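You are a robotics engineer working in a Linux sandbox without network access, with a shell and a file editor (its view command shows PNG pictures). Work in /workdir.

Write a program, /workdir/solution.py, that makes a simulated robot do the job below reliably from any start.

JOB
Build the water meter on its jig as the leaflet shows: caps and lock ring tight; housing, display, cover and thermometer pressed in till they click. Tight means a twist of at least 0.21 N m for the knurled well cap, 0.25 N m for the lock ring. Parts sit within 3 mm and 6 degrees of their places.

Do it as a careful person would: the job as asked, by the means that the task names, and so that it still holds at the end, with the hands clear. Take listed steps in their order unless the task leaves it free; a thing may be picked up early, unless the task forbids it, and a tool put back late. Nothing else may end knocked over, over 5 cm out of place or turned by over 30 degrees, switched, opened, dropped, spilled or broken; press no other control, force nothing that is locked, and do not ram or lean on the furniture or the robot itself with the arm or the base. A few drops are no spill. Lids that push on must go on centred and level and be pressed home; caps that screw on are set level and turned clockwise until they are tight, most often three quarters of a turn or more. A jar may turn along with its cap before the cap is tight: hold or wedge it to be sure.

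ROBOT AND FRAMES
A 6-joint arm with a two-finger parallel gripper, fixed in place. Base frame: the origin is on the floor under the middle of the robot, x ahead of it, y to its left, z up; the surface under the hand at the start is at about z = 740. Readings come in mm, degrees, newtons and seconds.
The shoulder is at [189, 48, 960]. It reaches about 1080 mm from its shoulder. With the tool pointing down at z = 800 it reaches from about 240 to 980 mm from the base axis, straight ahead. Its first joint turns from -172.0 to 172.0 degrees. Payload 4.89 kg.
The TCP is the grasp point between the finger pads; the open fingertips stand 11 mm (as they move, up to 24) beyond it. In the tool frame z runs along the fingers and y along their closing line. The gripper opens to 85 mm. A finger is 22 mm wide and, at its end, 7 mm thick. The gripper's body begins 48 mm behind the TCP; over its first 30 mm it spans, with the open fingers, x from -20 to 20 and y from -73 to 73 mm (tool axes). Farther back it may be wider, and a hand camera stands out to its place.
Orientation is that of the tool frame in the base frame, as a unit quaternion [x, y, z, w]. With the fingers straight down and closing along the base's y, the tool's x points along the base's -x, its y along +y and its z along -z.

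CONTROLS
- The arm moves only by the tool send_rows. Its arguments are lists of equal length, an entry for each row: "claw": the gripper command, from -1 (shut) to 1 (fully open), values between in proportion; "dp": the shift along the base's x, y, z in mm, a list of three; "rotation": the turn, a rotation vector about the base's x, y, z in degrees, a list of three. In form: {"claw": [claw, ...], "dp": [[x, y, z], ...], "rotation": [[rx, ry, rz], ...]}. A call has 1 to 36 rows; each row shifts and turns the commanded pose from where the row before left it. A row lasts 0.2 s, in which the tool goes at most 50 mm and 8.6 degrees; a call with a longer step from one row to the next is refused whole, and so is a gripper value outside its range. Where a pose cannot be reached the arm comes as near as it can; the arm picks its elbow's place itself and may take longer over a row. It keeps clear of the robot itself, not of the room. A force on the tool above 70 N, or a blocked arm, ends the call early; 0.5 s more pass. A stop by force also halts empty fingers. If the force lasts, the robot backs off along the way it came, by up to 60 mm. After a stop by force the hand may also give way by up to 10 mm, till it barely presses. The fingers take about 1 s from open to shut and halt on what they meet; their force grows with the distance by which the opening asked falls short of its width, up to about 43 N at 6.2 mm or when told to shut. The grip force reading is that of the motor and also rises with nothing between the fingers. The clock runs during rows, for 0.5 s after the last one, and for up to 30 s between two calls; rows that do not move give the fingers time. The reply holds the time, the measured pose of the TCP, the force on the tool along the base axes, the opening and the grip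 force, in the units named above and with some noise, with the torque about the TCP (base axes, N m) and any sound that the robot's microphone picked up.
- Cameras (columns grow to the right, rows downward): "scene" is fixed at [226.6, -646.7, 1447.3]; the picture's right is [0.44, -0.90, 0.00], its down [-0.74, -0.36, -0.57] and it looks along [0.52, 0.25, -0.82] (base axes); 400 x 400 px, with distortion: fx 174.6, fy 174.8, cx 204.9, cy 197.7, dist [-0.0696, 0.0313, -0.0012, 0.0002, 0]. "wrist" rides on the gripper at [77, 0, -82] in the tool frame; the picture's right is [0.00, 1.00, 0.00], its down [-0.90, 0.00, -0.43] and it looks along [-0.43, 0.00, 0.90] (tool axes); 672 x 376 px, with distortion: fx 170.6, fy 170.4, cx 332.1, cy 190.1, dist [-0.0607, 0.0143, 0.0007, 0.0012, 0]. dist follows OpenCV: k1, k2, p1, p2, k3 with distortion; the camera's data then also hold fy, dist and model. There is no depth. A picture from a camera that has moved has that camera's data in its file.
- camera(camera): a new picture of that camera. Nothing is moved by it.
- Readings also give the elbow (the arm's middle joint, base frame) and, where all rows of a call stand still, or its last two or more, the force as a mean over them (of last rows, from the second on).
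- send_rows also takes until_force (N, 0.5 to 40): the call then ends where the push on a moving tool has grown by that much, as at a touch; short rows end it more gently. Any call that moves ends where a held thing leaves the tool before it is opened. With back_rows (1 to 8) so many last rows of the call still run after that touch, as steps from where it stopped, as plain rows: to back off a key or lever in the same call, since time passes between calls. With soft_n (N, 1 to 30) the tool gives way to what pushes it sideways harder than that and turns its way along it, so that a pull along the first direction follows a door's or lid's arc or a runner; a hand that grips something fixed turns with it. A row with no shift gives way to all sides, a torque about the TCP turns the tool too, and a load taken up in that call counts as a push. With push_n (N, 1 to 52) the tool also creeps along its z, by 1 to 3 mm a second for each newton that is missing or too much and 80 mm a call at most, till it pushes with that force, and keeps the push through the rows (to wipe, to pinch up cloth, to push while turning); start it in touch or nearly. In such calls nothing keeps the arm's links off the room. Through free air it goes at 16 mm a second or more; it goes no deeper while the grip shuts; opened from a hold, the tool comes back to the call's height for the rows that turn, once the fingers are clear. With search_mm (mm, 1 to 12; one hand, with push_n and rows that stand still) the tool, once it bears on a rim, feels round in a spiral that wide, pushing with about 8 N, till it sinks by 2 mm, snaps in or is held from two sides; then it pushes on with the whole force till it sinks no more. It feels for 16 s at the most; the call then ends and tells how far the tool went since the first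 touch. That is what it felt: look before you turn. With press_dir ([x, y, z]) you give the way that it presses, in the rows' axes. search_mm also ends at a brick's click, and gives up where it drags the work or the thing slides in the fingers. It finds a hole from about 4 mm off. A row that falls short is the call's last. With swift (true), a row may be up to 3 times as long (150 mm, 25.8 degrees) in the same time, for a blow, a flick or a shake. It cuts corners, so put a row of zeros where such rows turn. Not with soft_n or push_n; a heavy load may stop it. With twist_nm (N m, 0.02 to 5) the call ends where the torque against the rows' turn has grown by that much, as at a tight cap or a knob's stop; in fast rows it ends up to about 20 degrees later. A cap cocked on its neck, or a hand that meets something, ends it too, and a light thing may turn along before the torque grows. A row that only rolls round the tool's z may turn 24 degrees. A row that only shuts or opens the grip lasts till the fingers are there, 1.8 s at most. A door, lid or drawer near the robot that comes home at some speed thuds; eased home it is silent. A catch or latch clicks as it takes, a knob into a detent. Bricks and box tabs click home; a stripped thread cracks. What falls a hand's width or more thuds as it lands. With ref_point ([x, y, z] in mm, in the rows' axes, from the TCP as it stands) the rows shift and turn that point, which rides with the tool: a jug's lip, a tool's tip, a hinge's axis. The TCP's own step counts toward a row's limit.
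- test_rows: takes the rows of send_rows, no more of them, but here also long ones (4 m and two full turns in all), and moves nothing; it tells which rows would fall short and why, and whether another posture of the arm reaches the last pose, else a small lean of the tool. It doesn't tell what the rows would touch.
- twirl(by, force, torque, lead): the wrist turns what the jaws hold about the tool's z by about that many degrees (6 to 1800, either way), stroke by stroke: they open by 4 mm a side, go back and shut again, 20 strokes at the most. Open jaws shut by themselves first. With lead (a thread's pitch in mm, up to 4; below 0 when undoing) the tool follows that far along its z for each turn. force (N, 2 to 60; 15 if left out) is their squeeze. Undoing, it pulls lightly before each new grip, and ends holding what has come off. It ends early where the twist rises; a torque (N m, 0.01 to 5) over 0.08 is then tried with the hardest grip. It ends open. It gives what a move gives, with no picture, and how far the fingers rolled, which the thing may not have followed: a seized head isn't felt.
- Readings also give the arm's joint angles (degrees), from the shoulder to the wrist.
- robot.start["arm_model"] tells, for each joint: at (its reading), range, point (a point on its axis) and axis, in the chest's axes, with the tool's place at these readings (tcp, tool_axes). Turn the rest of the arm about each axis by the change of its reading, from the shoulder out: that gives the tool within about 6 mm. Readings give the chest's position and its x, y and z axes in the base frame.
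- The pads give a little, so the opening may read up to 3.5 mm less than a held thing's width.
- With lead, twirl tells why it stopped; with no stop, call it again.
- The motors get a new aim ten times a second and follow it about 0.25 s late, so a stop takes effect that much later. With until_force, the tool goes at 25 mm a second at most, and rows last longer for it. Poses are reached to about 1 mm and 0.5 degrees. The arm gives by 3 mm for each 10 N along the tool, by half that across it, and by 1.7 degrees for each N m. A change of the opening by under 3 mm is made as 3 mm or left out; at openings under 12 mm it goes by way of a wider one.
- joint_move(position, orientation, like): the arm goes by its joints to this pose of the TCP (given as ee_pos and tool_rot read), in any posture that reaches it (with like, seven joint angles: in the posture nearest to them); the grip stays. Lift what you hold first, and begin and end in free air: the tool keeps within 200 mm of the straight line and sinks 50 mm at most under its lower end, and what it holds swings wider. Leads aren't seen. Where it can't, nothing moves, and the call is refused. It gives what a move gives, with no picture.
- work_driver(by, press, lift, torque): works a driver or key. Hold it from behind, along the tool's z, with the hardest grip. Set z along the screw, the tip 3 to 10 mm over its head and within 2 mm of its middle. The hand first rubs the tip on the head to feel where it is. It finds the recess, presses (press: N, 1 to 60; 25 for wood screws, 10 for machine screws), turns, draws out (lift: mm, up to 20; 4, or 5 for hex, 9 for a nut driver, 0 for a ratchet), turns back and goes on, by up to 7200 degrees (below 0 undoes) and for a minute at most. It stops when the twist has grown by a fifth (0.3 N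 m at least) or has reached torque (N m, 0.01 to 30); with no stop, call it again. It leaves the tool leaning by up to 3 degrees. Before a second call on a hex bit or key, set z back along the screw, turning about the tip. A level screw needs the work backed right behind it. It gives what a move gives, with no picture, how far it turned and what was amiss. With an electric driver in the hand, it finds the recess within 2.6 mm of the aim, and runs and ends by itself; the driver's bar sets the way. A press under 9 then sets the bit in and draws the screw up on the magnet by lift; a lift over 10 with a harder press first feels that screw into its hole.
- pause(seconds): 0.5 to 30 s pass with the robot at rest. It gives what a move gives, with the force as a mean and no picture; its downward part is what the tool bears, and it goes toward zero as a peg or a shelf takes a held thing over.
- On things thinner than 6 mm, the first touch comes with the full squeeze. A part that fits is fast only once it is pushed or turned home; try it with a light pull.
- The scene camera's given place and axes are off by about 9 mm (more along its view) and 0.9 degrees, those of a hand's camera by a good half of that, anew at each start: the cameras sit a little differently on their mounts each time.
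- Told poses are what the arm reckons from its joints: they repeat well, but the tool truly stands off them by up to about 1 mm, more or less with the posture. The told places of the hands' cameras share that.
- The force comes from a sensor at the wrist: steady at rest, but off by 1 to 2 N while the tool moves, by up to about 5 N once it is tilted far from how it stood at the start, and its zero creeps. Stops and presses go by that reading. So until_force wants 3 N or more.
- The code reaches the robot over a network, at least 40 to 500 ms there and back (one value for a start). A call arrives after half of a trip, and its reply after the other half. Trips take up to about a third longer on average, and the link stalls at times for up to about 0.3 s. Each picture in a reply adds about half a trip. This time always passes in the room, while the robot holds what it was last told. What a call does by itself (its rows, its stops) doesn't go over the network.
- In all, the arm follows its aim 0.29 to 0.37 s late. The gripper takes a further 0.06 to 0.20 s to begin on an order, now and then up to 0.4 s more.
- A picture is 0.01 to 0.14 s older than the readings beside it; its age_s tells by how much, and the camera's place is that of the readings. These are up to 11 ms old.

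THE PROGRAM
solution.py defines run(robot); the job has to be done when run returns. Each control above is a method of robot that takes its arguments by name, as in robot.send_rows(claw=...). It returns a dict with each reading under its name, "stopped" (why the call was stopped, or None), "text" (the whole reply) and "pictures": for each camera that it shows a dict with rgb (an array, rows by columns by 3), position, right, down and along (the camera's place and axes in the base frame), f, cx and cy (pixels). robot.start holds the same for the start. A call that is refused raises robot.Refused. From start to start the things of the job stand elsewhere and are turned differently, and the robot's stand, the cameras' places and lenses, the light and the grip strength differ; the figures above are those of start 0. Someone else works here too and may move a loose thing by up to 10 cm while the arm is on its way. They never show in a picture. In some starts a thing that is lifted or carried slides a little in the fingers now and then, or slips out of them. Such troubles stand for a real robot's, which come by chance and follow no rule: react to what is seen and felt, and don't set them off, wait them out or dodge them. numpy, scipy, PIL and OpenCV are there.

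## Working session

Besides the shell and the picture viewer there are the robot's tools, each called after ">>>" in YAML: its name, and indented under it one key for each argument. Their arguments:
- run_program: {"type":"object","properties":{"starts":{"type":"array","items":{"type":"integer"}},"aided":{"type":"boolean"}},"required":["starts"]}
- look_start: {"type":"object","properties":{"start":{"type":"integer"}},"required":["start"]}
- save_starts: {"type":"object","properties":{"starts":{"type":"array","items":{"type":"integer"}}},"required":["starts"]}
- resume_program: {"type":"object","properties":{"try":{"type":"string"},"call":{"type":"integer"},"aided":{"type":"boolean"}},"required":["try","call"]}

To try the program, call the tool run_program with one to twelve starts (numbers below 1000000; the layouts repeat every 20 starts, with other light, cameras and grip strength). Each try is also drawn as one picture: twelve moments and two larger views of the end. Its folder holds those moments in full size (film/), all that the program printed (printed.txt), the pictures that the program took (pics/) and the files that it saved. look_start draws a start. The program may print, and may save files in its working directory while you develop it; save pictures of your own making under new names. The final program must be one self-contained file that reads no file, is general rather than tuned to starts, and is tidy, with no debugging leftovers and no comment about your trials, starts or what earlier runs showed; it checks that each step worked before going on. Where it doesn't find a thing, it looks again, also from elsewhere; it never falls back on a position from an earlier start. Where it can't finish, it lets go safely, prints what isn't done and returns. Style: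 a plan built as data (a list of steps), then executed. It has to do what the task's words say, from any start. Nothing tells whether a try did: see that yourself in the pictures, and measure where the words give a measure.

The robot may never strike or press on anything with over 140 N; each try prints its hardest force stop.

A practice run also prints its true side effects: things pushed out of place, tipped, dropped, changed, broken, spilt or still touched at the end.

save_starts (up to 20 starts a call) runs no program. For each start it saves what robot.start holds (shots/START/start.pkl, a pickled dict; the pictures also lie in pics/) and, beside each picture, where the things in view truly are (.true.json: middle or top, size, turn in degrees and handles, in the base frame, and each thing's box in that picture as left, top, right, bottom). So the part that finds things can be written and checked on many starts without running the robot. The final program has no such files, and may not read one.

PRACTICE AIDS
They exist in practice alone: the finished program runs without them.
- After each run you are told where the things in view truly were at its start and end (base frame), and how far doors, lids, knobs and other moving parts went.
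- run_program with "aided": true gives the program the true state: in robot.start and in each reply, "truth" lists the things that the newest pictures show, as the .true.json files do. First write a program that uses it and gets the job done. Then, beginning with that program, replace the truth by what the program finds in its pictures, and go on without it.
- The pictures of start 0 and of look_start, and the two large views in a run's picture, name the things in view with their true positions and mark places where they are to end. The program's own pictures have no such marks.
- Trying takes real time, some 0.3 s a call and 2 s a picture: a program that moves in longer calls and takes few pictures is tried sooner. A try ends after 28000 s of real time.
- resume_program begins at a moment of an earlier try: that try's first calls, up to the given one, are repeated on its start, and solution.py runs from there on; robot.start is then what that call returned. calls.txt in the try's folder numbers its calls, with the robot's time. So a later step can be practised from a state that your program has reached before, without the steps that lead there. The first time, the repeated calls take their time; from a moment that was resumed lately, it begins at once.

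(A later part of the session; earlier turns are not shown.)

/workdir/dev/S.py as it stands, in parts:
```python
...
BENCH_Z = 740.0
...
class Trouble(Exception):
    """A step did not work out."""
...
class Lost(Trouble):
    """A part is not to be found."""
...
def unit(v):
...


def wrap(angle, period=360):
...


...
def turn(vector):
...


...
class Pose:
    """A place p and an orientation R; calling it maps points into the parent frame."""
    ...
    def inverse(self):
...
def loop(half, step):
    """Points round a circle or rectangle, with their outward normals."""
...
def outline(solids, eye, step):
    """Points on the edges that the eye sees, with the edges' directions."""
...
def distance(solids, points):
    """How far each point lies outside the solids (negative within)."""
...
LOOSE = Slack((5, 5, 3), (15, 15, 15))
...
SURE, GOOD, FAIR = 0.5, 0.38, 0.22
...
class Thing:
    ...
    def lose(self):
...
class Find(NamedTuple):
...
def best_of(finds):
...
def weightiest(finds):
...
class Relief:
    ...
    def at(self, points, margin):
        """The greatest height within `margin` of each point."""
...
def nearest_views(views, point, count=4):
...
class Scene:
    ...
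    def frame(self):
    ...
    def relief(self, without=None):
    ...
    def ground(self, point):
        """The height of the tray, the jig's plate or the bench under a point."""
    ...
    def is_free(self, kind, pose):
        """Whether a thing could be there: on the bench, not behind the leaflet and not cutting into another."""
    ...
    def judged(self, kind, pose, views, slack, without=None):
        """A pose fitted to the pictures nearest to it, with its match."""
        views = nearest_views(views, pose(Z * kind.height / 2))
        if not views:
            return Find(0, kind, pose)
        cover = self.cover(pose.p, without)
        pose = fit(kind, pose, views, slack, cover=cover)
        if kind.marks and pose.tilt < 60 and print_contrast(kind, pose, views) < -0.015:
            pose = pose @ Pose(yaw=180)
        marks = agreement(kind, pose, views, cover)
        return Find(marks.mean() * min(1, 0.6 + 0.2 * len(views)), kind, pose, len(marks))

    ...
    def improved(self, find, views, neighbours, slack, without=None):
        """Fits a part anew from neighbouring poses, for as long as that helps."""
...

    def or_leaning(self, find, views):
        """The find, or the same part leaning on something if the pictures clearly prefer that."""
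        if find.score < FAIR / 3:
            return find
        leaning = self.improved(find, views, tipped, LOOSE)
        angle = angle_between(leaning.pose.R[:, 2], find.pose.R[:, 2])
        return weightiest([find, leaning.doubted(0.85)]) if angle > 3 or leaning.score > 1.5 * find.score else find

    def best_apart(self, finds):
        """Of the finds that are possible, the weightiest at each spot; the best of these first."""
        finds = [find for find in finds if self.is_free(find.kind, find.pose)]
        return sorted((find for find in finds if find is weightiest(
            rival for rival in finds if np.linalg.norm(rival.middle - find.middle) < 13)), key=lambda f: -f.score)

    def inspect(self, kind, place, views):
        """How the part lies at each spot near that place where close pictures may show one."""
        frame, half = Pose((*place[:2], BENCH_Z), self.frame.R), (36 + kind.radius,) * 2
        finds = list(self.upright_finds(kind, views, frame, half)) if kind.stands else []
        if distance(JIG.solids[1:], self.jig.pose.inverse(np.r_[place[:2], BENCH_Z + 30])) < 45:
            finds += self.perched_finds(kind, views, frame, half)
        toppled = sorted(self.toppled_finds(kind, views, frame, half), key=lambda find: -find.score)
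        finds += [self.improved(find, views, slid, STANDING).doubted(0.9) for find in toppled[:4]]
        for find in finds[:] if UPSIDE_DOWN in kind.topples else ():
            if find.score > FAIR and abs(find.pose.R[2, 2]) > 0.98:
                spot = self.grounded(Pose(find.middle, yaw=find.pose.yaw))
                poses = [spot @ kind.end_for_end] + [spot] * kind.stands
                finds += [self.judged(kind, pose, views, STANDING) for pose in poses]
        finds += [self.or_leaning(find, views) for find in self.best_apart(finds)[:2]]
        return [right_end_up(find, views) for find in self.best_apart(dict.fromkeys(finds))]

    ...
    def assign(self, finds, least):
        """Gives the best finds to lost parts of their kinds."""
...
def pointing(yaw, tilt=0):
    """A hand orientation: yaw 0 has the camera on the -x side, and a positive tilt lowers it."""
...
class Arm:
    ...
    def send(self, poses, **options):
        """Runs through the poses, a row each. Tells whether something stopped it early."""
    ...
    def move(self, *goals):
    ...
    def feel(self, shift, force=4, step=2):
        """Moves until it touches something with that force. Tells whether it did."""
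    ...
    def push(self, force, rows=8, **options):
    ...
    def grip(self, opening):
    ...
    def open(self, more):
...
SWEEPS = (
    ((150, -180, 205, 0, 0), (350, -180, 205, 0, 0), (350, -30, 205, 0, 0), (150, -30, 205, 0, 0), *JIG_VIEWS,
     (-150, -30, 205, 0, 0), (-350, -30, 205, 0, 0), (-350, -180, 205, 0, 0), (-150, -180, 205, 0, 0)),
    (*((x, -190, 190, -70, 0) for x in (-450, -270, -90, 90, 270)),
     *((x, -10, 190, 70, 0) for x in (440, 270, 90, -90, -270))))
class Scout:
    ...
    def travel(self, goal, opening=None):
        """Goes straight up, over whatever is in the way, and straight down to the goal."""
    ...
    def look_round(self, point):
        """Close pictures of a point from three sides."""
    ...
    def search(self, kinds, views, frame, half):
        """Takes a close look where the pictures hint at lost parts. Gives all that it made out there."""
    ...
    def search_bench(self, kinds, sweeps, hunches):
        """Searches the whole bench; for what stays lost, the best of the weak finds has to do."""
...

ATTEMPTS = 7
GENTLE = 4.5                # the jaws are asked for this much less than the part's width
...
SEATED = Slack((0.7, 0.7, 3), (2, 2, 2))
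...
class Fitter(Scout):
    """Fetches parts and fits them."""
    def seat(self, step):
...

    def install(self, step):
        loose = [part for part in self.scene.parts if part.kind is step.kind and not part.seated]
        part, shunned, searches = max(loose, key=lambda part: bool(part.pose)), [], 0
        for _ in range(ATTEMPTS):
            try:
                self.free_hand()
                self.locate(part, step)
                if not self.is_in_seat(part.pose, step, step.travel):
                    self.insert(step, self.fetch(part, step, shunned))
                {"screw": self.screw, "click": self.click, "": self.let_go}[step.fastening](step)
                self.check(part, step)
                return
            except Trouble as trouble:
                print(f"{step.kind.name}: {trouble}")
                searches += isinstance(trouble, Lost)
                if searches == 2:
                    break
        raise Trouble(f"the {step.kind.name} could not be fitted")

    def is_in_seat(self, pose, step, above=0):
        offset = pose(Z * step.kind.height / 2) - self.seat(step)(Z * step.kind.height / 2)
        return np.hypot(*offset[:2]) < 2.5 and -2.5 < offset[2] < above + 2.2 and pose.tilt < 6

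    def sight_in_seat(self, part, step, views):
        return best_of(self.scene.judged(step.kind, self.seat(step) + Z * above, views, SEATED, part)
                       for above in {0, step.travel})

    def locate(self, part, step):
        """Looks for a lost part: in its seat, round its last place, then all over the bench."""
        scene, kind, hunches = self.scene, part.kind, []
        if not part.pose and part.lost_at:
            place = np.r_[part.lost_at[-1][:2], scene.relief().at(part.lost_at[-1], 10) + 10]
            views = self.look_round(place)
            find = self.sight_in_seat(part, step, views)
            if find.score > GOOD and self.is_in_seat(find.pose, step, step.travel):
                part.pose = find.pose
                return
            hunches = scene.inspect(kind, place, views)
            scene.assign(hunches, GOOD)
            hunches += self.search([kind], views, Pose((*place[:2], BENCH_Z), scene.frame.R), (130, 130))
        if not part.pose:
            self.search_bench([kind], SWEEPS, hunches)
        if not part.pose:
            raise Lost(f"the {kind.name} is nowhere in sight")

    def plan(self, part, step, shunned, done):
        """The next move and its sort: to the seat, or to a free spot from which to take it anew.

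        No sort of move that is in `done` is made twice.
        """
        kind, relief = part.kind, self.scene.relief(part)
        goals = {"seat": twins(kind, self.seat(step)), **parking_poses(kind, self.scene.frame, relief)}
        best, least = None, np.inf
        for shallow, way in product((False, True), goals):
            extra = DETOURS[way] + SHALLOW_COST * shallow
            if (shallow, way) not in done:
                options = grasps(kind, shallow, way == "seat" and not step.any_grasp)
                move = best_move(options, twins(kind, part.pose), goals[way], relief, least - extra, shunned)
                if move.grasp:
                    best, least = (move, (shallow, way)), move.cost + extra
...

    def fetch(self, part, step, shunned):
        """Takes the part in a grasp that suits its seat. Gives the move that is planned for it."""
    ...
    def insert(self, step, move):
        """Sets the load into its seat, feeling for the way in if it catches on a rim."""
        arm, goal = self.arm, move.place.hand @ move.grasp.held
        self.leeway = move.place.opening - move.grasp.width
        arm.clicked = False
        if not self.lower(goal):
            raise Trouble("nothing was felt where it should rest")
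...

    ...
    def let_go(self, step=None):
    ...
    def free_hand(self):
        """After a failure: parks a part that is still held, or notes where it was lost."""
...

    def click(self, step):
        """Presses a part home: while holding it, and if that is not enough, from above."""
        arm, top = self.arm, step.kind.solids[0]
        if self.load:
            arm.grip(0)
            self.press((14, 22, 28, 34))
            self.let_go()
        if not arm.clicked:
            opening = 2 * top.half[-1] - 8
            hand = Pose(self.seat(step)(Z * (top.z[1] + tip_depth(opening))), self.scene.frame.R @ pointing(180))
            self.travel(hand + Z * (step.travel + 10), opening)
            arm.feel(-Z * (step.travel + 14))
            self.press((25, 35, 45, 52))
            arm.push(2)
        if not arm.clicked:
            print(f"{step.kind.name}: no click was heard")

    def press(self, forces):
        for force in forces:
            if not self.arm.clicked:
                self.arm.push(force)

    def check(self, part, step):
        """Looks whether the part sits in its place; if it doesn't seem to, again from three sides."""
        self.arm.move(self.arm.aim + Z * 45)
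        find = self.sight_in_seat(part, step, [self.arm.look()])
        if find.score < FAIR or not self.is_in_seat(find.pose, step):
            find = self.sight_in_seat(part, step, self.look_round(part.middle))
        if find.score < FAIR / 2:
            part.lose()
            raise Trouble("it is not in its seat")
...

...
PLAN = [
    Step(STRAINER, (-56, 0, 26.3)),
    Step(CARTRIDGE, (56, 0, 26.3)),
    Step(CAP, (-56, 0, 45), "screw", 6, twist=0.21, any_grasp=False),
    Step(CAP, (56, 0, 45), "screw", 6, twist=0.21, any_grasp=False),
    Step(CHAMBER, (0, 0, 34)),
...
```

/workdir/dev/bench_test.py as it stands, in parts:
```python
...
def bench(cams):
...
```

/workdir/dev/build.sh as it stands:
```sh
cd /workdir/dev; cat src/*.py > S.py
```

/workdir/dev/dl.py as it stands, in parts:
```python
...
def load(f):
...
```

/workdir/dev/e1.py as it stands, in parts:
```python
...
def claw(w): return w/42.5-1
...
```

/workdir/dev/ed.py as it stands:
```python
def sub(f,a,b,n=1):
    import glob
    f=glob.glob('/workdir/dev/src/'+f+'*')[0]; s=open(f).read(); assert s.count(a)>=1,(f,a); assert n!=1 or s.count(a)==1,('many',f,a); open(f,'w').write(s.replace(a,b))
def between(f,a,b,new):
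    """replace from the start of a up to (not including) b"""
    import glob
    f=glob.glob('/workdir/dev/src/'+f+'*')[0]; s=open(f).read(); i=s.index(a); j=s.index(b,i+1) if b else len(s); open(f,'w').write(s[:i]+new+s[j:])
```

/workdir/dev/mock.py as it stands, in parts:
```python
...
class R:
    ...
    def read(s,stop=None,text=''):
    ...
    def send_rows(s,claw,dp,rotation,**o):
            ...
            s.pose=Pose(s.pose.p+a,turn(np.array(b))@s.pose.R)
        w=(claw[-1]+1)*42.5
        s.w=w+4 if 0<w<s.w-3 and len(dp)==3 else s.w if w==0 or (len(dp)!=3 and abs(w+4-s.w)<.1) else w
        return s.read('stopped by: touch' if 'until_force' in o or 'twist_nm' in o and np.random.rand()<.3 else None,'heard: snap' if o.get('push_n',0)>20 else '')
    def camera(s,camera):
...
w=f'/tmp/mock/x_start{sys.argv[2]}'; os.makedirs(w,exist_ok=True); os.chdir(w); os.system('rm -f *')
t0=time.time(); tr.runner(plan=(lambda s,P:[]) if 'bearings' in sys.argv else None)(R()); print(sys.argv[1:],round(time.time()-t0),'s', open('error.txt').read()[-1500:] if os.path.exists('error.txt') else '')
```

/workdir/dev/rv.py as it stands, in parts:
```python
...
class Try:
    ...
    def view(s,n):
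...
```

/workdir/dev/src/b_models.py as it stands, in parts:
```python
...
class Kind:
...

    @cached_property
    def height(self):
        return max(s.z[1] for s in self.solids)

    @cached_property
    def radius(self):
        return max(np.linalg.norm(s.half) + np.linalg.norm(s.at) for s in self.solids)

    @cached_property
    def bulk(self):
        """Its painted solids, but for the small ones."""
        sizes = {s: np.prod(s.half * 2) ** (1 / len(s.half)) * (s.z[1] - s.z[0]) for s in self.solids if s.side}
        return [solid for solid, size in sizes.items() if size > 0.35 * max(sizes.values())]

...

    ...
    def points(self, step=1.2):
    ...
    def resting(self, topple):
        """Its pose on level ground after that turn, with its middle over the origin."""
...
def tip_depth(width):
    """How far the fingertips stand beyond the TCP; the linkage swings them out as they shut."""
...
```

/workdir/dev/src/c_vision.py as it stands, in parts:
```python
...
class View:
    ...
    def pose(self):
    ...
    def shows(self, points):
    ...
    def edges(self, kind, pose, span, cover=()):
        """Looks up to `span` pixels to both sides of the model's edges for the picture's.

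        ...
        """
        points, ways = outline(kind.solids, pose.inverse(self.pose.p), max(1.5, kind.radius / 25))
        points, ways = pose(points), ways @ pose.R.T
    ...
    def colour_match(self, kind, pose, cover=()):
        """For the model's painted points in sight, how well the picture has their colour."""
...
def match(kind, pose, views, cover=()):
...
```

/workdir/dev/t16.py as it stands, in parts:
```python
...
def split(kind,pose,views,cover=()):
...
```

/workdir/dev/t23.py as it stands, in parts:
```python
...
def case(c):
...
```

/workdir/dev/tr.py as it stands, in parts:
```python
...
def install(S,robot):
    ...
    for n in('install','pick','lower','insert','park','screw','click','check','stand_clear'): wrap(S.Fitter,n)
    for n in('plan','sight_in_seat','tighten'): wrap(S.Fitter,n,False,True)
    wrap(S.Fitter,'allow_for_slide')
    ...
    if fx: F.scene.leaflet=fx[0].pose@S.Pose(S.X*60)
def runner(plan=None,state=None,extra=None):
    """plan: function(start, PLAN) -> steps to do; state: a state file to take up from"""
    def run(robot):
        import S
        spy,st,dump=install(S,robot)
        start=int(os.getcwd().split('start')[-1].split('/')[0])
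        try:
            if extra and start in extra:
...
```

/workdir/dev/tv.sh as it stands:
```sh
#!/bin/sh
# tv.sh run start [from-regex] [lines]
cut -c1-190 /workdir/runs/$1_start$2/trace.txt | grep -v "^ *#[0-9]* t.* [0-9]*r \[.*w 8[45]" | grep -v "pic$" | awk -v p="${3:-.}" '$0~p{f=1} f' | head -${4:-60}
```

View /workdir/dev/a.png

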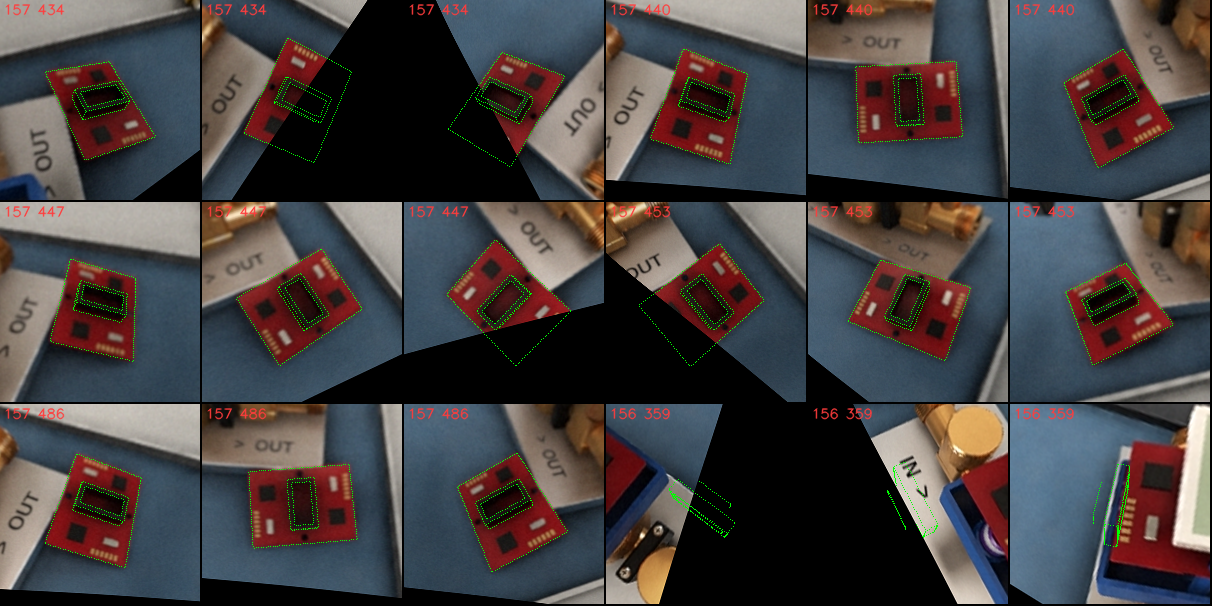

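```bash
cd /workdir/dev; python3 - <<'E'
from ed import *
sub('b_','''    @cached_property
    def yaws(self):''','''    @cached_property
    def spacing(self):
        """The distance between the points at which its edges are looked for."""
        return max(1.5, self.radius / 25)

    @cached_property
    def extent(self):
        """About how many of these points a picture shows if nothing is in the way."""
        return len(outline(self.solids, np.array([40, 70, 120]), self.spacing)[0])

    @cached_property
    def yaws(self):''')
sub('c_','pose.inverse(self.pose.p), max(1.5, kind.radius / 25))','pose.inverse(self.pose.p), kind.spacing)')
sub('d_','''    def or_leaning(self, find, views):''','''    def or_leaning(self, find, views, without=None):''')
sub('d_','self.improved(find, views, tipped, LOOSE)','self.improved(find, views, tipped, LOOSE, without)')
between('d_','    def best_apart(','    def inspect(','''    def best_apart(self, finds):
        """Of the finds that are possible, the weightiest at each spot; the best of these first."""
        finds = [find for find in finds if self.is_free(find.kind, find.pose)]
        return sorted((find for find in finds if find is weightiest(
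            rival for rival in finds if np.linalg.norm(rival.middle - find.middle) < 13)), key=lambda f: -f.score)

''')
sub('d_','''        return Find(marks.mean() * min(1, 0.6 + 0.2 * len(views)), kind, pose, len(marks))''',
'''        sightings = len(marks) / kind.extent if without is None else len(views) + 1 / 3
        return Find(marks.mean() * min(1, 0.4 + 0.3 * sightings), kind, pose, len(marks))''')
sub('d_','''"""A pose fitted to the pictures nearest to it, with its match."""''','''"""A pose fitted to the pictures nearest to it, with its match.

        Unless it is that of a known part (`without`), it is doubted where little of it shows.
        """''')
between('g_','    def sight_in_seat(','    def plan(','''    def sight_in_seat(self, part, step, views):
        find = best_of(self.scene.judged(step.kind, self.seat(step) + Z * above, views, SEATED, part)
                       for above in {0, step.travel})
        return self.scene.or_leaning(find, views, part) if len(views) > 1 else find

    def locate(self, part, step):
        """Looks for a lost part: in its seat, round its last place, then all over the bench."""
        scene, kind, hunches = self.scene, part.kind, []
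        if not part.pose and part.lost_at:
            place = np.r_[part.lost_at[-1][:2], scene.relief().at(part.lost_at[-1], 10) + 10]
            views = self.look_round(place)
            find = self.sight_in_seat(part, step, views)
            hunches = scene.inspect(kind, place, views)
            if find.score > max([GOOD] + [hunch.score for hunch in hunches]):
                part.pose = find.pose
            scene.assign(hunches, GOOD)
            hunches += self.search([kind], views, Pose((*place[:2], BENCH_Z), scene.frame.R), (130, 130))
        if not part.pose:
            self.search_bench([kind], SWEEPS, hunches)
        if not part.pose:
            raise Lost(f"the {kind.name} is nowhere in sight")

''')
E
sh build.sh; python3 t42.py 19:157:BOARD:434 19:156:DISPLAY:359; cat > t43.py <<'E'
"""in-seat scores: true part (plain / leaning allowed) and empty seat, from the check pictures"""
from rv import *
import collections
R=collections.defaultdict(list)
for a in sys.argv[1:]:
    t=Try(*a.split(':')); st=sorted(glob.glob(t.d+'/state_*.pkl')); prev=None
    for k,step in enumerate(PLAN):
        if k+1>=len(st): break
        lo,hi=(int(x[-8:-4]) for x in st[k:k+2])
        sc=t.scene(k); f=Fitter.__new__(Fitter); f.scene=sc
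        after=t.scene(k+1); part=[p for p,q in zip(sc.parts,after.parts) if q.seated and not p.seated]
        if not part: break
        part=part[0]; part.pose=f.seat(step)
        v=t.view([n for n,e in t.meta.items() if lo<n<=hi and e['tag'].endswith('check')][-1])
        r=f.sight_in_seat(part,step,[v]); l=sc.or_leaning(r,[v],part)
        e=f.sight_in_seat(part,step,[prev]).score if prev else 0; prev=v
        R[k].append((r.score,l.pose.tilt,e,f.is_in_seat(l.pose,step)))
for k in R:
    a=np.array(R[k]); print(f'{PLAN[k].kind.name[-12:]:12} true {a[:,0].min():.2f}..{a[:,0].mean():.2f} lean-wrong {int((1-a[:,3]).sum())}/{len(a)} empty {a[:,2].mean():.2f}..{a[:,2].max():.2f}')
E
time python3 t43.py 19:140 19:145 19:147 19:148 19:150 19:153 19:159 17:122 17:130 17:133
```

```text
19:157:BOARD:434 true [([93.0, -75.0, 13.0], 17)] | 0.39 [ 94. -75.  13.] t17 | 0.09 [ 68. -76.  14.] t17 | 0.08 [107. -81.   6.] t0 18s
19:156:DISPLAY:359 true [([-0.0, -1.0, 127.0], 16)] | 0.26 [  5.  -1. 133.] t3 | 0.25 [-44. -47.  29.] t90 | 0.24 [-36. -33.  28.] t7 43s
esh strainer true 0.32..0.43 lean-wrong 6/10 empty 0.00..0.00
rn cartridge true 0.31..0.40 lean-wrong 1/10 empty 0.00..0.00
led well cap true 0.44..0.50 lean-wrong 0/10 empty 0.10..0.18
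led well cap true 0.40..0.46 lean-wrong 1/10 empty 0.08..0.11
ring chamber true 0.44..0.55 lean-wrong 0/10 empty 0.01..0.05
impeller     true 0.34..0.42 lean-wrong 1/10 empty 0.00..0.00
bowl seal    true 0.25..0.37 lean-wrong 3/10 empty 0.00..0.00
drive magnet true 0.34..0.39 lean-wrong 3/10 empty 0.08..0.10
sealing bell true 0.43..0.46 lean-wrong 0/10 empty 0.15..0.20
lock ring    true 0.57..0.61 lean-wrong 0/10 empty 0.12..0.17
shield ring  true 0.42..0.54 lean-wrong 1/10 empty 0.20..0.25
head housing true 0.47..0.54 lean-wrong 0/10 empty 0.01..0.03
lithium cell true 0.52..0.55 lean-wrong 0/10 empty 0.00..0.00
lithium cell true 0.49..0.53 lean-wrong 0/10 empty 0.01..0.06
ircuit board true 0.43..0.49 lean-wrong 0/10 empty 0.03..0.04
isplay block true 0.63..0.67 lean-wrong 0/10 empty 0.02..0.05
 thermometer true 0.45..0.56 lean-wrong 0/10 empty 0.08..0.26
head cover   true 0.49..0.52 lean-wrong 0/10 empty 0.02..0.13
real	2m51.332s
user	2m26.421s
sys	0m5.930s
```

```bash
cd /workdir/dev; python3 - <<'E'
from ed import *
sub('g_','ATTEMPTS = 7','ATTEMPTS = 10')
between('g_','    def install(','    def locate(','''    def install(self, step):
        loose = [part for part in self.scene.parts if part.kind is step.kind and not part.seated]
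        part, shunned, searches = max(loose, key=lambda part: bool(part.pose)), [], 0
        for _ in range(ATTEMPTS):
            try:
                self.free_hand()
                self.locate(part, step)
                if not self.is_in_seat(part.pose, step, step.travel):
                    self.insert(step, self.fetch(part, step, shunned))
                {"screw": self.screw, "click": self.click, "": self.let_go}[step.fastening](step)
                self.check(part, step)
                return
            except Trouble as trouble:
                print(f"{step.kind.name}: {trouble}")
                searches += isinstance(trouble, Lost)
                if searches == 2:
                    break
                if part.pose and self.is_in_seat(part.pose, step, step.travel):
                    part.lose()
        raise Trouble(f"the {step.kind.name} could not be fitted")

    def is_in_seat(self, pose, step, above=0):
        kind, seat = step.kind, self.seat(step)
        offset = pose(Z * kind.height / 2) - seat(Z * kind.height / 2)
        askew = max(pose.tilt, abs(wrap(pose.yaw - seat.yaw, kind.period or 1)))
        return np.hypot(*offset[:2]) < 2.5 and -2.5 < offset[2] < above + 2.2 and askew < 6

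    def sight_in_seat(self, part, step, views):
        """How the part sits in or on its seat."""
        find = best_of(self.scene.judged(step.kind, self.seat(step) + Z * above, views, SEATED, part)
                       for above in {0, step.travel})
        plain = len(views) == 1 or self.is_in_seat(find.pose, step)
        return find if plain else self.scene.or_leaning(find, views, part)

''')
sub('g_','''        self.leeway = move.place.opening - move.grasp.width
        arm.clicked = False
''','''        self.leeway = move.place.opening - move.grasp.width
''')
between('g_','    def click(','    def press(','''    def click(self, step):
        """Presses a part home: while holding it, and if that is not enough, from above."""
        arm, top = self.arm, step.kind.solids[0]
        arm.clicked = False
        if self.load:
            arm.grip(0)
            if step.travel > 3:
                self.enter_socket()
            self.press((14, 22, 28, 34))
            self.let_go()
        if not arm.clicked:
            opening = 2 * top.half[-1] - 8
            hand = Pose(self.seat(step)(Z * (top.z[1] + tip_depth(opening))), self.scene.frame.R @ pointing(180))
            self.travel(hand + Z * (step.travel + 10), opening)
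            arm.feel(-Z * (step.travel + 14))
            self.press((25, 35, 45, 52))
            arm.push(2)
        if not arm.clicked:
            print(f"{step.kind.name}: no click was heard")

    def enter_socket(self):
        """A long plug yields to a light push unless it stands on the socket's rim: then it feels for the way in."""
        arm, rim = self.arm, self.arm.pose.p[2]
        for options in ({}, {"search_mm": 3}, {"search_mm": 5}):
            arm.push(17, **options)
            if arm.pose.p[2] < rim - 1:
                return
        raise Trouble("it does not enter its socket")

''')
sub('g_','''        if find.score < FAIR or not self.is_in_seat(find.pose, step):
            find = self.sight_in_seat(part, step, self.look_round(part.middle))
        if find.score < FAIR / 2:''','''        if find.score < (GOOD + FAIR) / 2 or not self.is_in_seat(find.pose, step):
            find = self.sight_in_seat(part, step, self.look_round(part.middle))
        if find.score < FAIR:''')
E
grep -n "clicked" src/*.py; sh tv.sh 017 122 "^== plug" 40 | grep -A12 "insert" | cut -c1-150; grep -c . /dev/null; for d in /workdir/runs/01[79]_start*; do awk -v d=${d##*/} '/^==/{k=$2} /^ click/{c=1} /^ insert/{c=0} /^ check/{c=0} /heard/&&!c{print d,k,$0}' $d/trace.txt | cut -c1-200; done | head
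```

```text
src/e_arm.py:43:        self.clicked = self.holding = False
src/e_arm.py:51:        self.clicked |= any(sound in reading["text"].partition("heard")[2] for sound in ("snap", "click"))
src/g_fitter.py:374:        arm.clicked = False
src/g_fitter.py:381:        if not arm.clicked:
src/g_fitter.py:388:        if not arm.clicked:
src/g_fitter.py:402:            if not self.arm.clicked:
 insert
  lower
   #408 t902.4 3r [ -21.9 -131.6   88.3] F [-0.4 -0.9  1.4] Tz -0.01 w 13.6 q -27 
   #409 t906.0 14r [ 95.3  -8.1 124.6] F [ 1.6  0.  -0.1] Tz 0.02 w 13.6 q -72 
0
017_start126 plug-in    #376 t826.3 13r until_force=4 [97.4  9.2 80.9] F [ 0.6 -2.8 -4. ] Tz 0.01 w 14.0 q 38 STOP row 13: the force on the tool changed by as much as heard: snap
019_start157 display   #653 t1803.2 9r [-16.6 -11.1 147.7] F [0.7 1.6 0. ] Tz 0.03 w 85.2 q -57  heard: thud
```

```bash
cd /workdir/dev; python3 - <<'E'
from ed import *
sub('g_','''        arm.clicked = False
        if self.load:
            arm.grip(0)
            if step.travel > 3:''','''        if self.load:
            arm.grip(0)
            if step.travel > 3 and not arm.clicked:''')
sub('g_','''        self.leeway = move.place.opening - move.grasp.width
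''','''        self.leeway, arm.clicked = move.place.opening - move.grasp.width, False
''')
sub('g_','''                self.locate(part, step)
''','''                self.locate(part, step)
                self.arm.clicked = False
''')
sub('g_','arm.push(17, **options)','arm.push(19, **options)')
E
cat >> tr.py <<'E'
def dropper(robot,st,S,seed,share=.5,only=None):
    """Recovery practice: lets go of a part once at a random point of its way, and reports it as the robot would."""
    rng=np.random.default_rng(seed); plan={}; send=robot.send_rows
    def rows(**kw):
        F=st['F']; part=F and F.load
        if part and F.arm.holding and set(kw)=={'claw','dp','rotation'} and kw['claw'][0]>-1:
            length=np.cumsum(np.linalg.norm(kw['dp'],axis=1))
            if id(part) not in plan:
                way=np.linalg.norm((F.arm.pose.p-F.scene.jig.pose.p)[:2])+70
                plan[id(part)]=rng.uniform(25,way) if (rng.random()<share if not only else part.kind.name in only) else np.inf
            if plan[id(part)]<length[-1]:
                i=int(np.searchsorted(length,plan[id(part)])); plan[id(part)]=np.inf; n=min(len(length),i+4); c=kw['claw'][0]
                send(claw=[c]*i+[min(1,c+9/42.5)]*(n-i),dp=kw['dp'][:n],rotation=kw['rotation'][:n])
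                r=dict(send(claw=[c]*2,dp=[[0,0,0]]*2,rotation=[[0,0,0]]*2)); r['stopped']=f'stopped in row {i}: the held thing left the tool (practice drop)'
                return r
            plan[id(part)]-=length[-1]
        return send(**kw)
    class R:
        Refused=robot.Refused; start=robot.start; send_rows=staticmethod(rows)
        def __getattr__(s,n): return getattr(robot,n)
    return R()
E
python3 - <<'E'
s=open('/workdir/dev/tr.py').read()
s=s.replace("def runner(plan=None,state=None,extra=None):","def runner(plan=None,state=None,extra=None,drops=0):")
s=s.replace("""        spy,st,dump=install(S,robot)
        start=int(os.getcwd().split('start')[-1].split('/')[0])
""","""        start=int(os.getcwd().split('start')[-1].split('/')[0]); link={'F':None}
        class Link(dict):
            def __getitem__(s,k): return st[k]
        spy,st,dump=install(S,dropper(robot,Link(),S,start,drops) if drops else robot)
""")
s=s.replace("for n in('plan','sight_in_seat','tighten')","wrap(S.Fitter,'enter_socket')\n    for n in('plan','sight_in_seat','tighten')")
open('/workdir/dev/tr.py','w').write(s)
s=open('/workdir/dev/mock.py').read()
s=s.replace("else None)(R())","else None,drops=.15*('drops' in sys.argv))(R())")
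s=s.replace("        w=(claw[-1]+1)*42.5\n","        w=(claw[-1]+1)*42.5\n        if o.get('push_n',0)>17 and o.get('push_n',0)<21: s.pose=s.pose-2*Z\n")
open('/workdir/dev/mock.py','w').write(s)
E
sh build.sh
(python3 t23.py odd > o_odd.txt 2>&1 &); python3 mock.py 17 122 drops
```

```text
drive magnet: there is no room to take it
drive magnet: it is not where it was
drive magnet: there is no room to take it
drive magnet: there is no room to take it
drive magnet: there is no room to take it
drive magnet: there is no room to take it
drive magnet: there is no room to take it
drive magnet: there is no room to take it
drive magnet: there is no room to take it
drive magnet: there is no room to take it
Stopped: the drive magnet could not be fitted.
Not done: drive magnet, sealing bell, lock ring, shield ring, head housing, lithium cell, lithium cell, meter circuit board, display block, plug-in thermometer, head cover
['17', '122', 'drops'] 340 s 
```

```bash
cd /workdir/dev; awk '/^== drive/{f=1} f' /tmp/mock/x_start122/trace.txt | grep -v "^ *#" | cut -c1-140 | head -60; cat o_odd.txt | grep -c .; grep BAD o_odd.txt
```

```text
== drive magnet real 173 cpu 176 rss 266
  !! there is no room to take it
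 look_round
 sight_in_seat -> <drive magnet 0.00 [-0.   0.  84.4] y0 t0.0>
 assign>0.38 magnet:0.68
     <drive magnet 0.68 [-421.1  -75.    37.1] y-109 t90.1>
     <drive magnet 0.63 [-433.6  -64.6    9. ] y-99 t90.0>
     <drive magnet 0.58 [-434.8  -47.1    9. ] y-99 t90.0>
 search
 plan -> c9.9 g1.5 w17.2 [lean60 yaw-47 +14]->[lean30 yaw1 +10] False seat
 pick
  hover <drive magnet 0.00 [-421.1  -75.    37.1] y-109 t90.1> moved [0. 0. 0.]
  !! it is not where it was
 look_round
 sight_in_seat -> <drive magnet 0.00 [-0.   0.  84.4] y0 t0.0>
 assign>0.38 magnet:0.40
     <drive magnet 0.40 [-423.1  -46.2   12.1] y-178 t105.3>
     <drive magnet 0.36 [-418.9 -113.7    8.3] y166 t117.4>
     <drive magnet 0.10 [-406.2  -35.2    4. ] y0 t0.0>
 search
  !! there is no room to take it
 look_round
 sight_in_seat -> <drive magnet 0.00 [-0.   0.  84.4] y0 t0.0>
 assign>0.38 magnet:0.45
     <drive magnet 0.45 [-422.3  -89.9    2.3] y142 t109.6>
     <drive magnet 0.39 [-423.9  -36.6   13.3] y148 t103.3>
     <drive magnet 0.10 [-401.   -82.6    4. ] y0 t0.0>
 search
  !! there is no room to take it
 look_round
 sight_in_seat -> <drive magnet 0.00 [-0.   0.  84.4] y0 t0.0>
 assign>0.38 magnet:0.48
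     <drive magnet 0.48 [-418.9 -110.1    5. ] y-177 t105.3>
     <drive magnet 0.10 [-403.6  -68.9    4. ] y-0 t0.0>
     <drive magnet 0.09 [-400.5  -84.     4. ] y0 t0.0>
 search
  !! there is no room to take it
 look_round
 sight_in_seat -> <drive magnet 0.00 [-0.   0.  84.4] y0 t0.0>
 assign>0.38 magnet:0.47
     <drive magnet 0.47 [-414.2 -158.     6.3] y-176 t105.0>
     <drive magnet 0.36 [-427.9  -61.1   -3.6] y151 t106.9>
     <drive magnet 0.21 [-420.2  -66.9    9. ] y-99 t90.0>
 search
  !! there is no room to take it
 look_round
 sight_in_seat -> <drive magnet 0.00 [-0.   0.  84.4] y0 t0.0>
 assign>0.38 magnet:0.59
     <drive magnet 0.59 [-415.3 -158.5    2.5] y-147 t105.3>
     <drive magnet 0.13 [-393.8 -162.2    4. ] y0 t0.0>
     <drive magnet 0.12 [-397.6 -181.1    3.3] y-2 t31.8>
 search
  !! there is no room to take it
 look_round
 sight_in_seat -> <drive magnet 0.00 [-0.   0.  84.4] y0 t0.0>
 assign>0.38 magnet:0.62
     <drive magnet 0.62 [-411.8 -182.9    6.9] y155 t105.3>
     <drive magnet 0.45 [-416.8 -124.5    7. ] y179 t103.0>
     <drive magnet 0.15 [-392.  -184.6    4. ] y0 t0.0>
 search
53
```

```bash
cd /workdir/dev; awk '/^== /{exit} 1' /tmp/mock/x_start122/trace.txt | grep -v "^ *#" | cut -c1-260 | head -50; grep -v "^ *#" /workdir/runs/017_start122/trace.txt | head -24 | cut -c1-260 | grep -i "magnet"; cat o_odd.txt | awk '{print $2,$(NF-3),$(NF-1)}' | tr '\n' ';'
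```

```text
take_bearings
 assign>0.50 cartridge:0.70 cap:0.64 cap:0.59 chamber:0.72 seal:0.60 bell:0.65 ring:0.74 ring:0.60 housing:0.53 board:0.56 block:0.78 cover:0.70 holder:0.64
 search
  look_round
  assign>0.50 strainer:0.59
      <mesh strainer 0.59 [-262.1    2.5    4. ] y-0 t0.0>
      <mesh strainer 0.04 [-295.8   37.1    4. ] y-0 t0.0>
  assign>0.38
      <mesh strainer 0.59 [-262.1    2.5    4. ] y-0 t0.0>
      <mesh strainer 0.17 [-260.9   -4.1   11.5] y-99 t90.0>
      <mesh strainer 0.16 [-243.7    4.1   11.5] y-99 t90.0>
  look_round
  assign>0.50
  assign>0.38 impeller:0.50
  look_round
  assign>0.50
  look_round
  assign>0.50
  look_round
  assign>0.50
  assign>0.38 magnet:0.62
  look_round
  assign>0.50 cell:0.58
  look_round
  assign>0.50 cell:0.56
  assign>0.38
  look_round
  assign>0.50
  assign>0.38 thermometer:0.53
 search_bench
  assign>0.22
jig [ 668.5 -335.3  740. ] -134.99976043422748 mount [ 1.2 -7.7  1.7] [ 0.2 -0.2 -0. ] leaflet [-97.3 139.8  -0. ] y-6 t63.0
part mesh strainer [-262.1    2.5    4. ] y-0 t0.0
part non-return cartridge [-303.5  -27.3    4. ] y-0 t0.0
part knurled well cap [-373.6  -84.5    4. ] y-0 t0.0
part knurled well cap [-279.9 -166.7    4. ] y-0 t0.0
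part measuring chamber [-203.   -51.3    4. ] y-0 t0.0
part impeller [-296.7  -93.3    4. ] y0 t0.0
part bowl seal [-359.7 -173.7   10. ] y-0 t0.0
part drive magnet [-426.2  -13.8    9.9] y-173 t111.3
part sealing bell [-181.5   23.6    4. ] y0 t0.0
part lock ring [-180.8 -157.9    4. ] y-0 t0.0
part shield ring [263.  -80.5   4. ] y0 t0.0
part head housing [245.9  13.4   4. ] y163 t0.0
part lithium cell [ 186.8 -197.7    0. ] y0 t0.0
part lithium cell [247.   87.3  -0. ] y0 t0.0
part meter circuit board [ 356.8 -114.7   14. ] y-0 t0.0
part display block [189.1 -88.8   4. ] y133 t0.0
part plug-in thermometer [ 247.1 -208.     7. ] y-99 t90.0
part head cover [356.9  10.3   4. ] y-0 t0.0
  assign>0.40 magnet:0.45
      <drive magnet 0.45 [132.7 -44.5   0. ] y0 t0.0>
      <drive magnet 0.35 [132.9 -44.2   0.3] y-0 t3.2>
      <drive magnet 0.17 [113.7  -5.9   6.3] y-174 t85.9>
      <drive magnet 0.45 [132.7 -44.5   0. ] y0 t0.0>
      <drive magnet 0.35 [132.9 -44.2   0.3] y-0 t3.2>
      <drive magnet 0.17 [113.7  -5.9   6.3] y-174 t85.9>
0 s0.41 0.12;0 s0.47 0.09;1 s0.49 0.00;100 s0.63 0.00;100 s0.65 0.00;106 s0.48 0.13;109 s0.55 0.11;110 s0.57 0.03;110 s0.52 0.04;116 s0.50 0.07;118 s0.60 0.20;118 s0.53 0.11;119 s0.67 0.21;119 s0.52 0.10;122 s0.53 0.10;128 s0.43 0.02;128 s0.42 0.00;128 s0.45 0.02;130 s0.50 0.00;133 s0.49 0.13;133 s0.51 0.00;139 s0.66 0.17;139 s0.48 0.00;201 s0.47 0.00;201 s0.46 0.09;201 s0.46 0.15;201 s0.53 0.13;203 s0.50 0.00;211 s0.47 0.18;211 s0.50 0.02;211 s0.62 0.00;212 s0.54 0.00;212 s0.59 0.13;212 s0.57 0.30;212 s0.51 0.03;140 s0.56 0.12;147 s0.56 0.00;147 s0.58 0.00;148 s0.46 0.00;148 s0.48 0.05;149 s0.64 0.16;149 s0.61 0.00;150 s0.53 0.00;153 s0.51 0.13;153 s0.53 0.00;154 s0.66 0.00;154 s0.66 0.00;156 s0.41 0.00;156 s0.52 0.00;157 s0.56 0.06;159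 s0.73 0.18;159 s0.53 0.00;159 s0.57 0.00;
```

```bash
cd /workdir/dev; cat > t44.py <<'E'
"""builds ph.pkl: true and phantom finds on real close looks.  t44.py part(0/1)"""
from t23 import *
def setting(run,s,g,kind):
    t=Try(run,s); st=sorted(glob.glob(t.d+'/state_*.pkl')); i=max([0]+[i for i,f in enumerate(st) if int(f[-8:-4])<=g[0]]); sc=t.scene(i)
    sc.parts=[p for p in sc.parts if p.pose and (p.kind is not kind or p.seated)]
    return t,sc,[t.view(n) for n in g]
if __name__=='__main__':
    half=int(sys.argv[1]); C=pickle.load(open('close.pkl','rb')); out=[]
    T=[]
    for run,s,idx in ((19,144,(0,3,6,9,15,24)),(19,157,(5,8,11,14)),(19,149,(3,5)),(17,122,(0,2)),(19,140,(0,)),(19,153,(1,))):
        t=Try(run,s); ns=[n for n,e in t.meta.items() if e['tag'].endswith('look_round')]
        T+=[(run,s,ns[i*(1 if s==144 else 3):][:3]) for i in idx]
    for run,s,g in T[half::2]:
        if len(g)<3: continue
        for k in {st.kind for st in PLAN}:
            if k in (SEAL,BOARD,IMPELLER,HOUSING): continue
            t,sc,V=setting(run,s,g,k); P=V[1].pose.p+sc.frame.R@np.array([0,65,0])
            tr=[np.array(x['centre']) for n,e in t.meta.items() if abs(n-g[1])<40 for x in e['truth'] if x['name']==k.name]
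            for f in sc.inspect(k,P,V)[:3]:
                if f.score>.2 and all(np.linalg.norm(c-f.middle)>25 for c in tr):
                    out.append((run,s,g,k.name,f.pose.p,f.pose.R,f.score)); print(s,g[0],k.name,f'{f.score:.2f}',sc.frame.inverse(f.middle).round(),round(f.pose.tilt),flush=True)
        pickle.dump(out,open(f'ph{half}.pkl','wb'))
E
python3 t44.py 0 > o_ph0.txt 2>&1 & python3 t44.py 1 > o_ph1.txt 2>&1; wait; cat o_ph0.txt o_ph1.txt | sort -k4,4 | wc -l
```

```text
Still running in the background as job /tmp/bash_jobs.1000/8f9294edf24a (pid 21878).
```

```bash
cd /workdir/dev; pgrep -f t44.py; cat o_ph0.txt o_ph1.txt | awk '{print $1,$2}' | sort -u | wc -l; cat o_ph0.txt o_ph1.txt | awk '{s=0; for(i=1;i<=NF;i++) if($i ~ /^0\.[0-9][0-9]$/) s=$i; if(s>=0.33) print}' | sort -k3,4 | cut -c1-80
```

```text
16
157 419 display block 0.33 [-58. -59.  15.] 90
140 33 drive magnet 0.34 [ 204. -209.    3.] 93
140 33 drive magnet 0.34 [ 232. -210.    3.] 92
157 419 drive magnet 0.36 [ 35. -55.   9.] 90
157 419 drive magnet 0.36 [-33. -56.   9.] 90
157 67 drive magnet 0.38 [163.  72.   9.] 90
144 40 measuring chamber 0.33 [-201.   26.   23.] 90
144 86 measuring chamber 0.33 [253. 152.  24.] 99
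144 106 mesh strainer 0.34 [418.  46.  15.] 98
144 106 mesh strainer 0.35 [429.  37.  12.] 90
144 32 mesh strainer 0.38 [416.  49.   7.] 97
157 67 mesh strainer 0.38 [161.  46.  12.] 90
144 86 shield ring 0.37 [280. 158.  12.] 81
144 86 shield ring 0.39 [278. 171.   3.] 81
149 177 shield ring 0.34 [ 63. -47.  30.] 102
149 177 shield ring 0.38 [ 44. -47.  29.] 102
157 419 shield ring 0.36 [ 40. -45.  31.] 90
```

```bash
cd /workdir/dev; cat > t45.py <<'E'
"""true finds cache"""
from t23 import *
C=pickle.load(open('close.pkl','rb')); out=[]; seen=set()
for c in C:
    x=c[3]
    if 'thermo' in x['name'] and len([1 for o in out if 'thermo' in o[3]])>11: continue
    f,V,k=case(c); sc=f.scene
    if x['tilt']<4: F=[sc.judged(k,Pose((*x['centre'][:2],x['foot_top_z'][0]),yaw=x['yaw']+y),V,STANDING) for y in (0,90)]
    else:
        T=[t for t in k.topples if abs(np.linalg.norm(t)-x['tilt'])<8]
        if not T: continue
        F=[sc.judged(k,Pose((*x['centre'][:2],x['foot_top_z'][0]),yaw=y)@k.resting(t),V,STANDING) for t in T for y in range(0,360,15)]
        F=[sc.improved(weightiest(F),V,slid,STANDING)]
    b=weightiest(F); out.append((c[0],c[1],c[2],k.name,b.pose.p,b.pose.R,b.score))
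pickle.dump(out,open('tru.pkl','wb')); print(len(out))
E
cat > t46.py <<'E'
from t44 import *
COMP=np.array([turn(Z*a)@X for a in range(0,180,30)])
def feats(e):
    run,s,g,name,p,R,sc0=e; k=KN[name]; t,sc,V=setting(run,s,g,k); pose=Pose(p,R); V=nearest_views(V,pose(Z*k.height/2))
    sc.parts=[q for q in sc.parts if np.linalg.norm(q.middle-pose(Z*k.height/2))>q.kind.radius]
    cover=sc.cover(pose.p)
    _,sl,o,q=map(np.concatenate,zip(*(v.edges(k,pose,1.5,cover) for v in V))); col=np.concatenate([v.colour_match(k,pose,cover) for v in V]).mean()
    m=q*np.exp(-.5*(o/.7)**2); n=unit(sl); r=[]
    ends=np.average(m,weights=(n@pose.R[:,2])**2)/m.mean()
    for pw in (2,4,8):
        w=(n@COMP.T)**pw+1e-6; r.append((m@w/w.sum(0)).min()/m.mean())
    pts=pose(k.points(3)); rim=np.vstack([tr.pose(loop((133.5,128.5),3)[0]+9*Z) for tr in sc.trays])
    cut=distance(k.solids,pose.inverse(rim)).min()
    gap=min([pts[:,2].min()-sc.ground(pose.p),cut]+[distance(so,pl.inverse(pts)).min() for so,pl in cover])
    return (name,s,round(pose.tilt),m.mean()*col*min(1,.4+.3*len(m)/k.extent),ends,*r,cut,gap,pts[:,2].min()-740,len(m)/k.extent)
T=[feats(e) for e in pickle.load(open('tru.pkl','rb'))]
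P=[feats(e) for h in (0,1) for e in pickle.load(open(f'ph{h}.pkl','rb')) if e[6]>.25]
pickle.dump((T,P),open('feat.pk','wb'))
E
time python3 t45.py; time python3 t46.py; python3 - <<'E'
import pickle,numpy as np
T,P=pickle.load(open('/workdir/dev/feat.pk','rb'))
f=lambda e:f'{e[0][-9:]:9} {e[1]:>3} t{e[2]:3} s{e[3]:.2f} ends{e[4]:.2f} w '+' '.join(f'{x:.2f}' for x in e[5:8])+f' cut{min(99,e[8]):3.0f} gap{e[9]:3.0f} low{e[10]:3.0f} seen{e[11]:.1f}'
a=np.array([e[3:] for e in T]); print('true pct',np.percentile(a,[2,10,50],axis=0).round(2))
for e in sorted(T,key=lambda e:e[6])[:8]: print('T',f(e))
for e in sorted(P,key=lambda e:-e[3])[:26]: print('P',f(e))
E
```

```text
124
true pct [[ 0.24  0.83  0.8   0.7   0.45  2.55 -7.82 -7.82  2.4 ]
 [ 0.32  0.94  0.87  0.81  0.7   4.87 -2.7  -2.7   2.75]
 [ 0.56  1.04  0.95  0.92  0.88 31.85  1.47  4.    2.9 ]]
T lock ring 201 t 90 s0.27 ends1.14 w 0.72 0.60 0.43 cut 99 gap-10 low-10 seen3.4
T lay block 159 t 37 s0.30 ends1.17 w 0.80 0.62 0.35 cut  5 gap -5 low -5 seen2.9
T lay block 139 t 37 s0.28 ends0.94 w 0.85 0.69 0.45 cut  3 gap -5 low -5 seen2.8
T hium cell 117 t  0 s0.42 ends1.12 w 0.77 0.71 0.68 cut 26 gap  0 low  6 seen2.3
T lay block 119 t 37 s0.28 ends0.78 w 0.86 0.72 0.46 cut  3 gap -5 low -5 seen2.9
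T hium cell 148 t 90 s0.25 ends1.00 w 0.91 0.77 0.52 cut 99 gap -3 low -3 seen3.4
T  strainer 157 t  0 s0.44 ends1.49 w 0.88 0.77 0.65 cut 72 gap  2 low  6 seen2.9
T hium cell 128 t 90 s0.26 ends1.27 w 0.81 0.78 0.80 cut  4 gap -3 low -3 seen3.3
P ield ring 144 t 81 s0.46 ends1.18 w 0.56 0.39 0.35 cut 99 gap-14 low-14 seen2.7
P  strainer 144 t 97 s0.45 ends0.82 w 0.80 0.77 0.55 cut  1 gap -7 low -3 seen2.9
P ield ring 149 t102 s0.44 ends1.22 w 0.47 0.28 0.25 cut 99 gap -2 low 12 seen2.7
P ield ring 144 t 81 s0.43 ends1.15 w 0.66 0.55 0.58 cut 89 gap -5 low -5 seen2.5
P  strainer 157 t 90 s0.42 ends1.42 w 0.76 0.72 0.66 cut  2 gap -0 low  4 seen3.0
P ve magnet 157 t 90 s0.42 ends1.35 w 0.25 0.07 0.04 cut  2 gap -0 low -0 seen3.0
P  strainer 144 t 98 s0.41 ends1.13 w 0.96 0.86 0.61 cut  1 gap  1 low  5 seen3.3
P ve magnet 157 t 90 s0.41 ends1.25 w 0.35 0.11 0.04 cut 99 gap -0 low -0 seen2.5
P ve magnet 140 t 93 s0.40 ends1.36 w 0.27 0.08 0.05 cut  2 gap -6 low -6 seen2.6
P ield ring 149 t102 s0.40 ends1.21 w 0.49 0.26 0.22 cut 95 gap -1 low 13 seen2.7
P ve magnet 157 t 90 s0.40 ends1.27 w 0.32 0.08 0.04 cut 99 gap -0 low -0 seen2.5
P ield ring 157 t 90 s0.40 ends1.19 w 0.53 0.36 0.36 cut 99 gap -0 low 14 seen2.1
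P ve magnet 140 t 92 s0.40 ends1.36 w 0.28 0.06 0.02 cut  2 gap -6 low -6 seen2.6
P g chamber 144 t 99 s0.39 ends1.23 w 0.54 0.54 0.52 cut 78 gap  2 low  2 seen2.3
P  strainer 144 t 90 s0.38 ends0.70 w 0.71 0.69 0.57 cut  1 gap  0 low  4 seen3.1
P ield ring 144 t 72 s0.37 ends1.25 w 0.31 0.12 0.09 cut  5 gap -0 low  8 seen1.7
P ve magnet 149 t102 s0.37 ends1.31 w 0.34 0.15 0.11 cut 99 gap -1 low -1 seen2.5
P lay block 157 t 90 s0.36 ends1.14 w 0.42 0.17 0.05 cut 79 gap -0 low -0 seen1.9
P g chamber 144 t 90 s0.36 ends1.22 w 0.53 0.31 0.18 cut -5 gap -5 low  4 seen2.2
P  strainer 144 t 90 s0.35 ends0.74 w 0.78 0.76 0.75 cut 89 gap  0 low  0 seen3.4
P  strainer 144 t 90 s0.34 ends0.55 w 0.58 0.52 0.48 cut  1 gap  0 low  4 seen3.4
P ead cover 157 t 91 s0.34 ends1.36 w 0.36 0.16 0.13 cut 99 gap -4 low -4 seen1.7
P lay block 157 t 90 s0.34 ends1.17 w 0.35 0.10 0.08 cut 99 gap -0 low -0 seen2.4
P lay block 144 t 93 s0.34 ends1.13 w 0.46 0.12 0.05 cut  6 gap -4 low -0 seen1.4
P lay block 144 t 90 s0.33 ends1.11 w 0.52 0.17 0.05 cut -3 gap -3 low  4 seen2.7
P ve magnet 144 t 90 s0.33 ends1.25 w 0.35 0.09 0.03 cut -4 gap -4 low -0 seen3.0
real	2m44.745s
user	2m42.827s
sys	0m0.981s

real	0m36.981s
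user	0m31.061s
sys	0m7.324s
```

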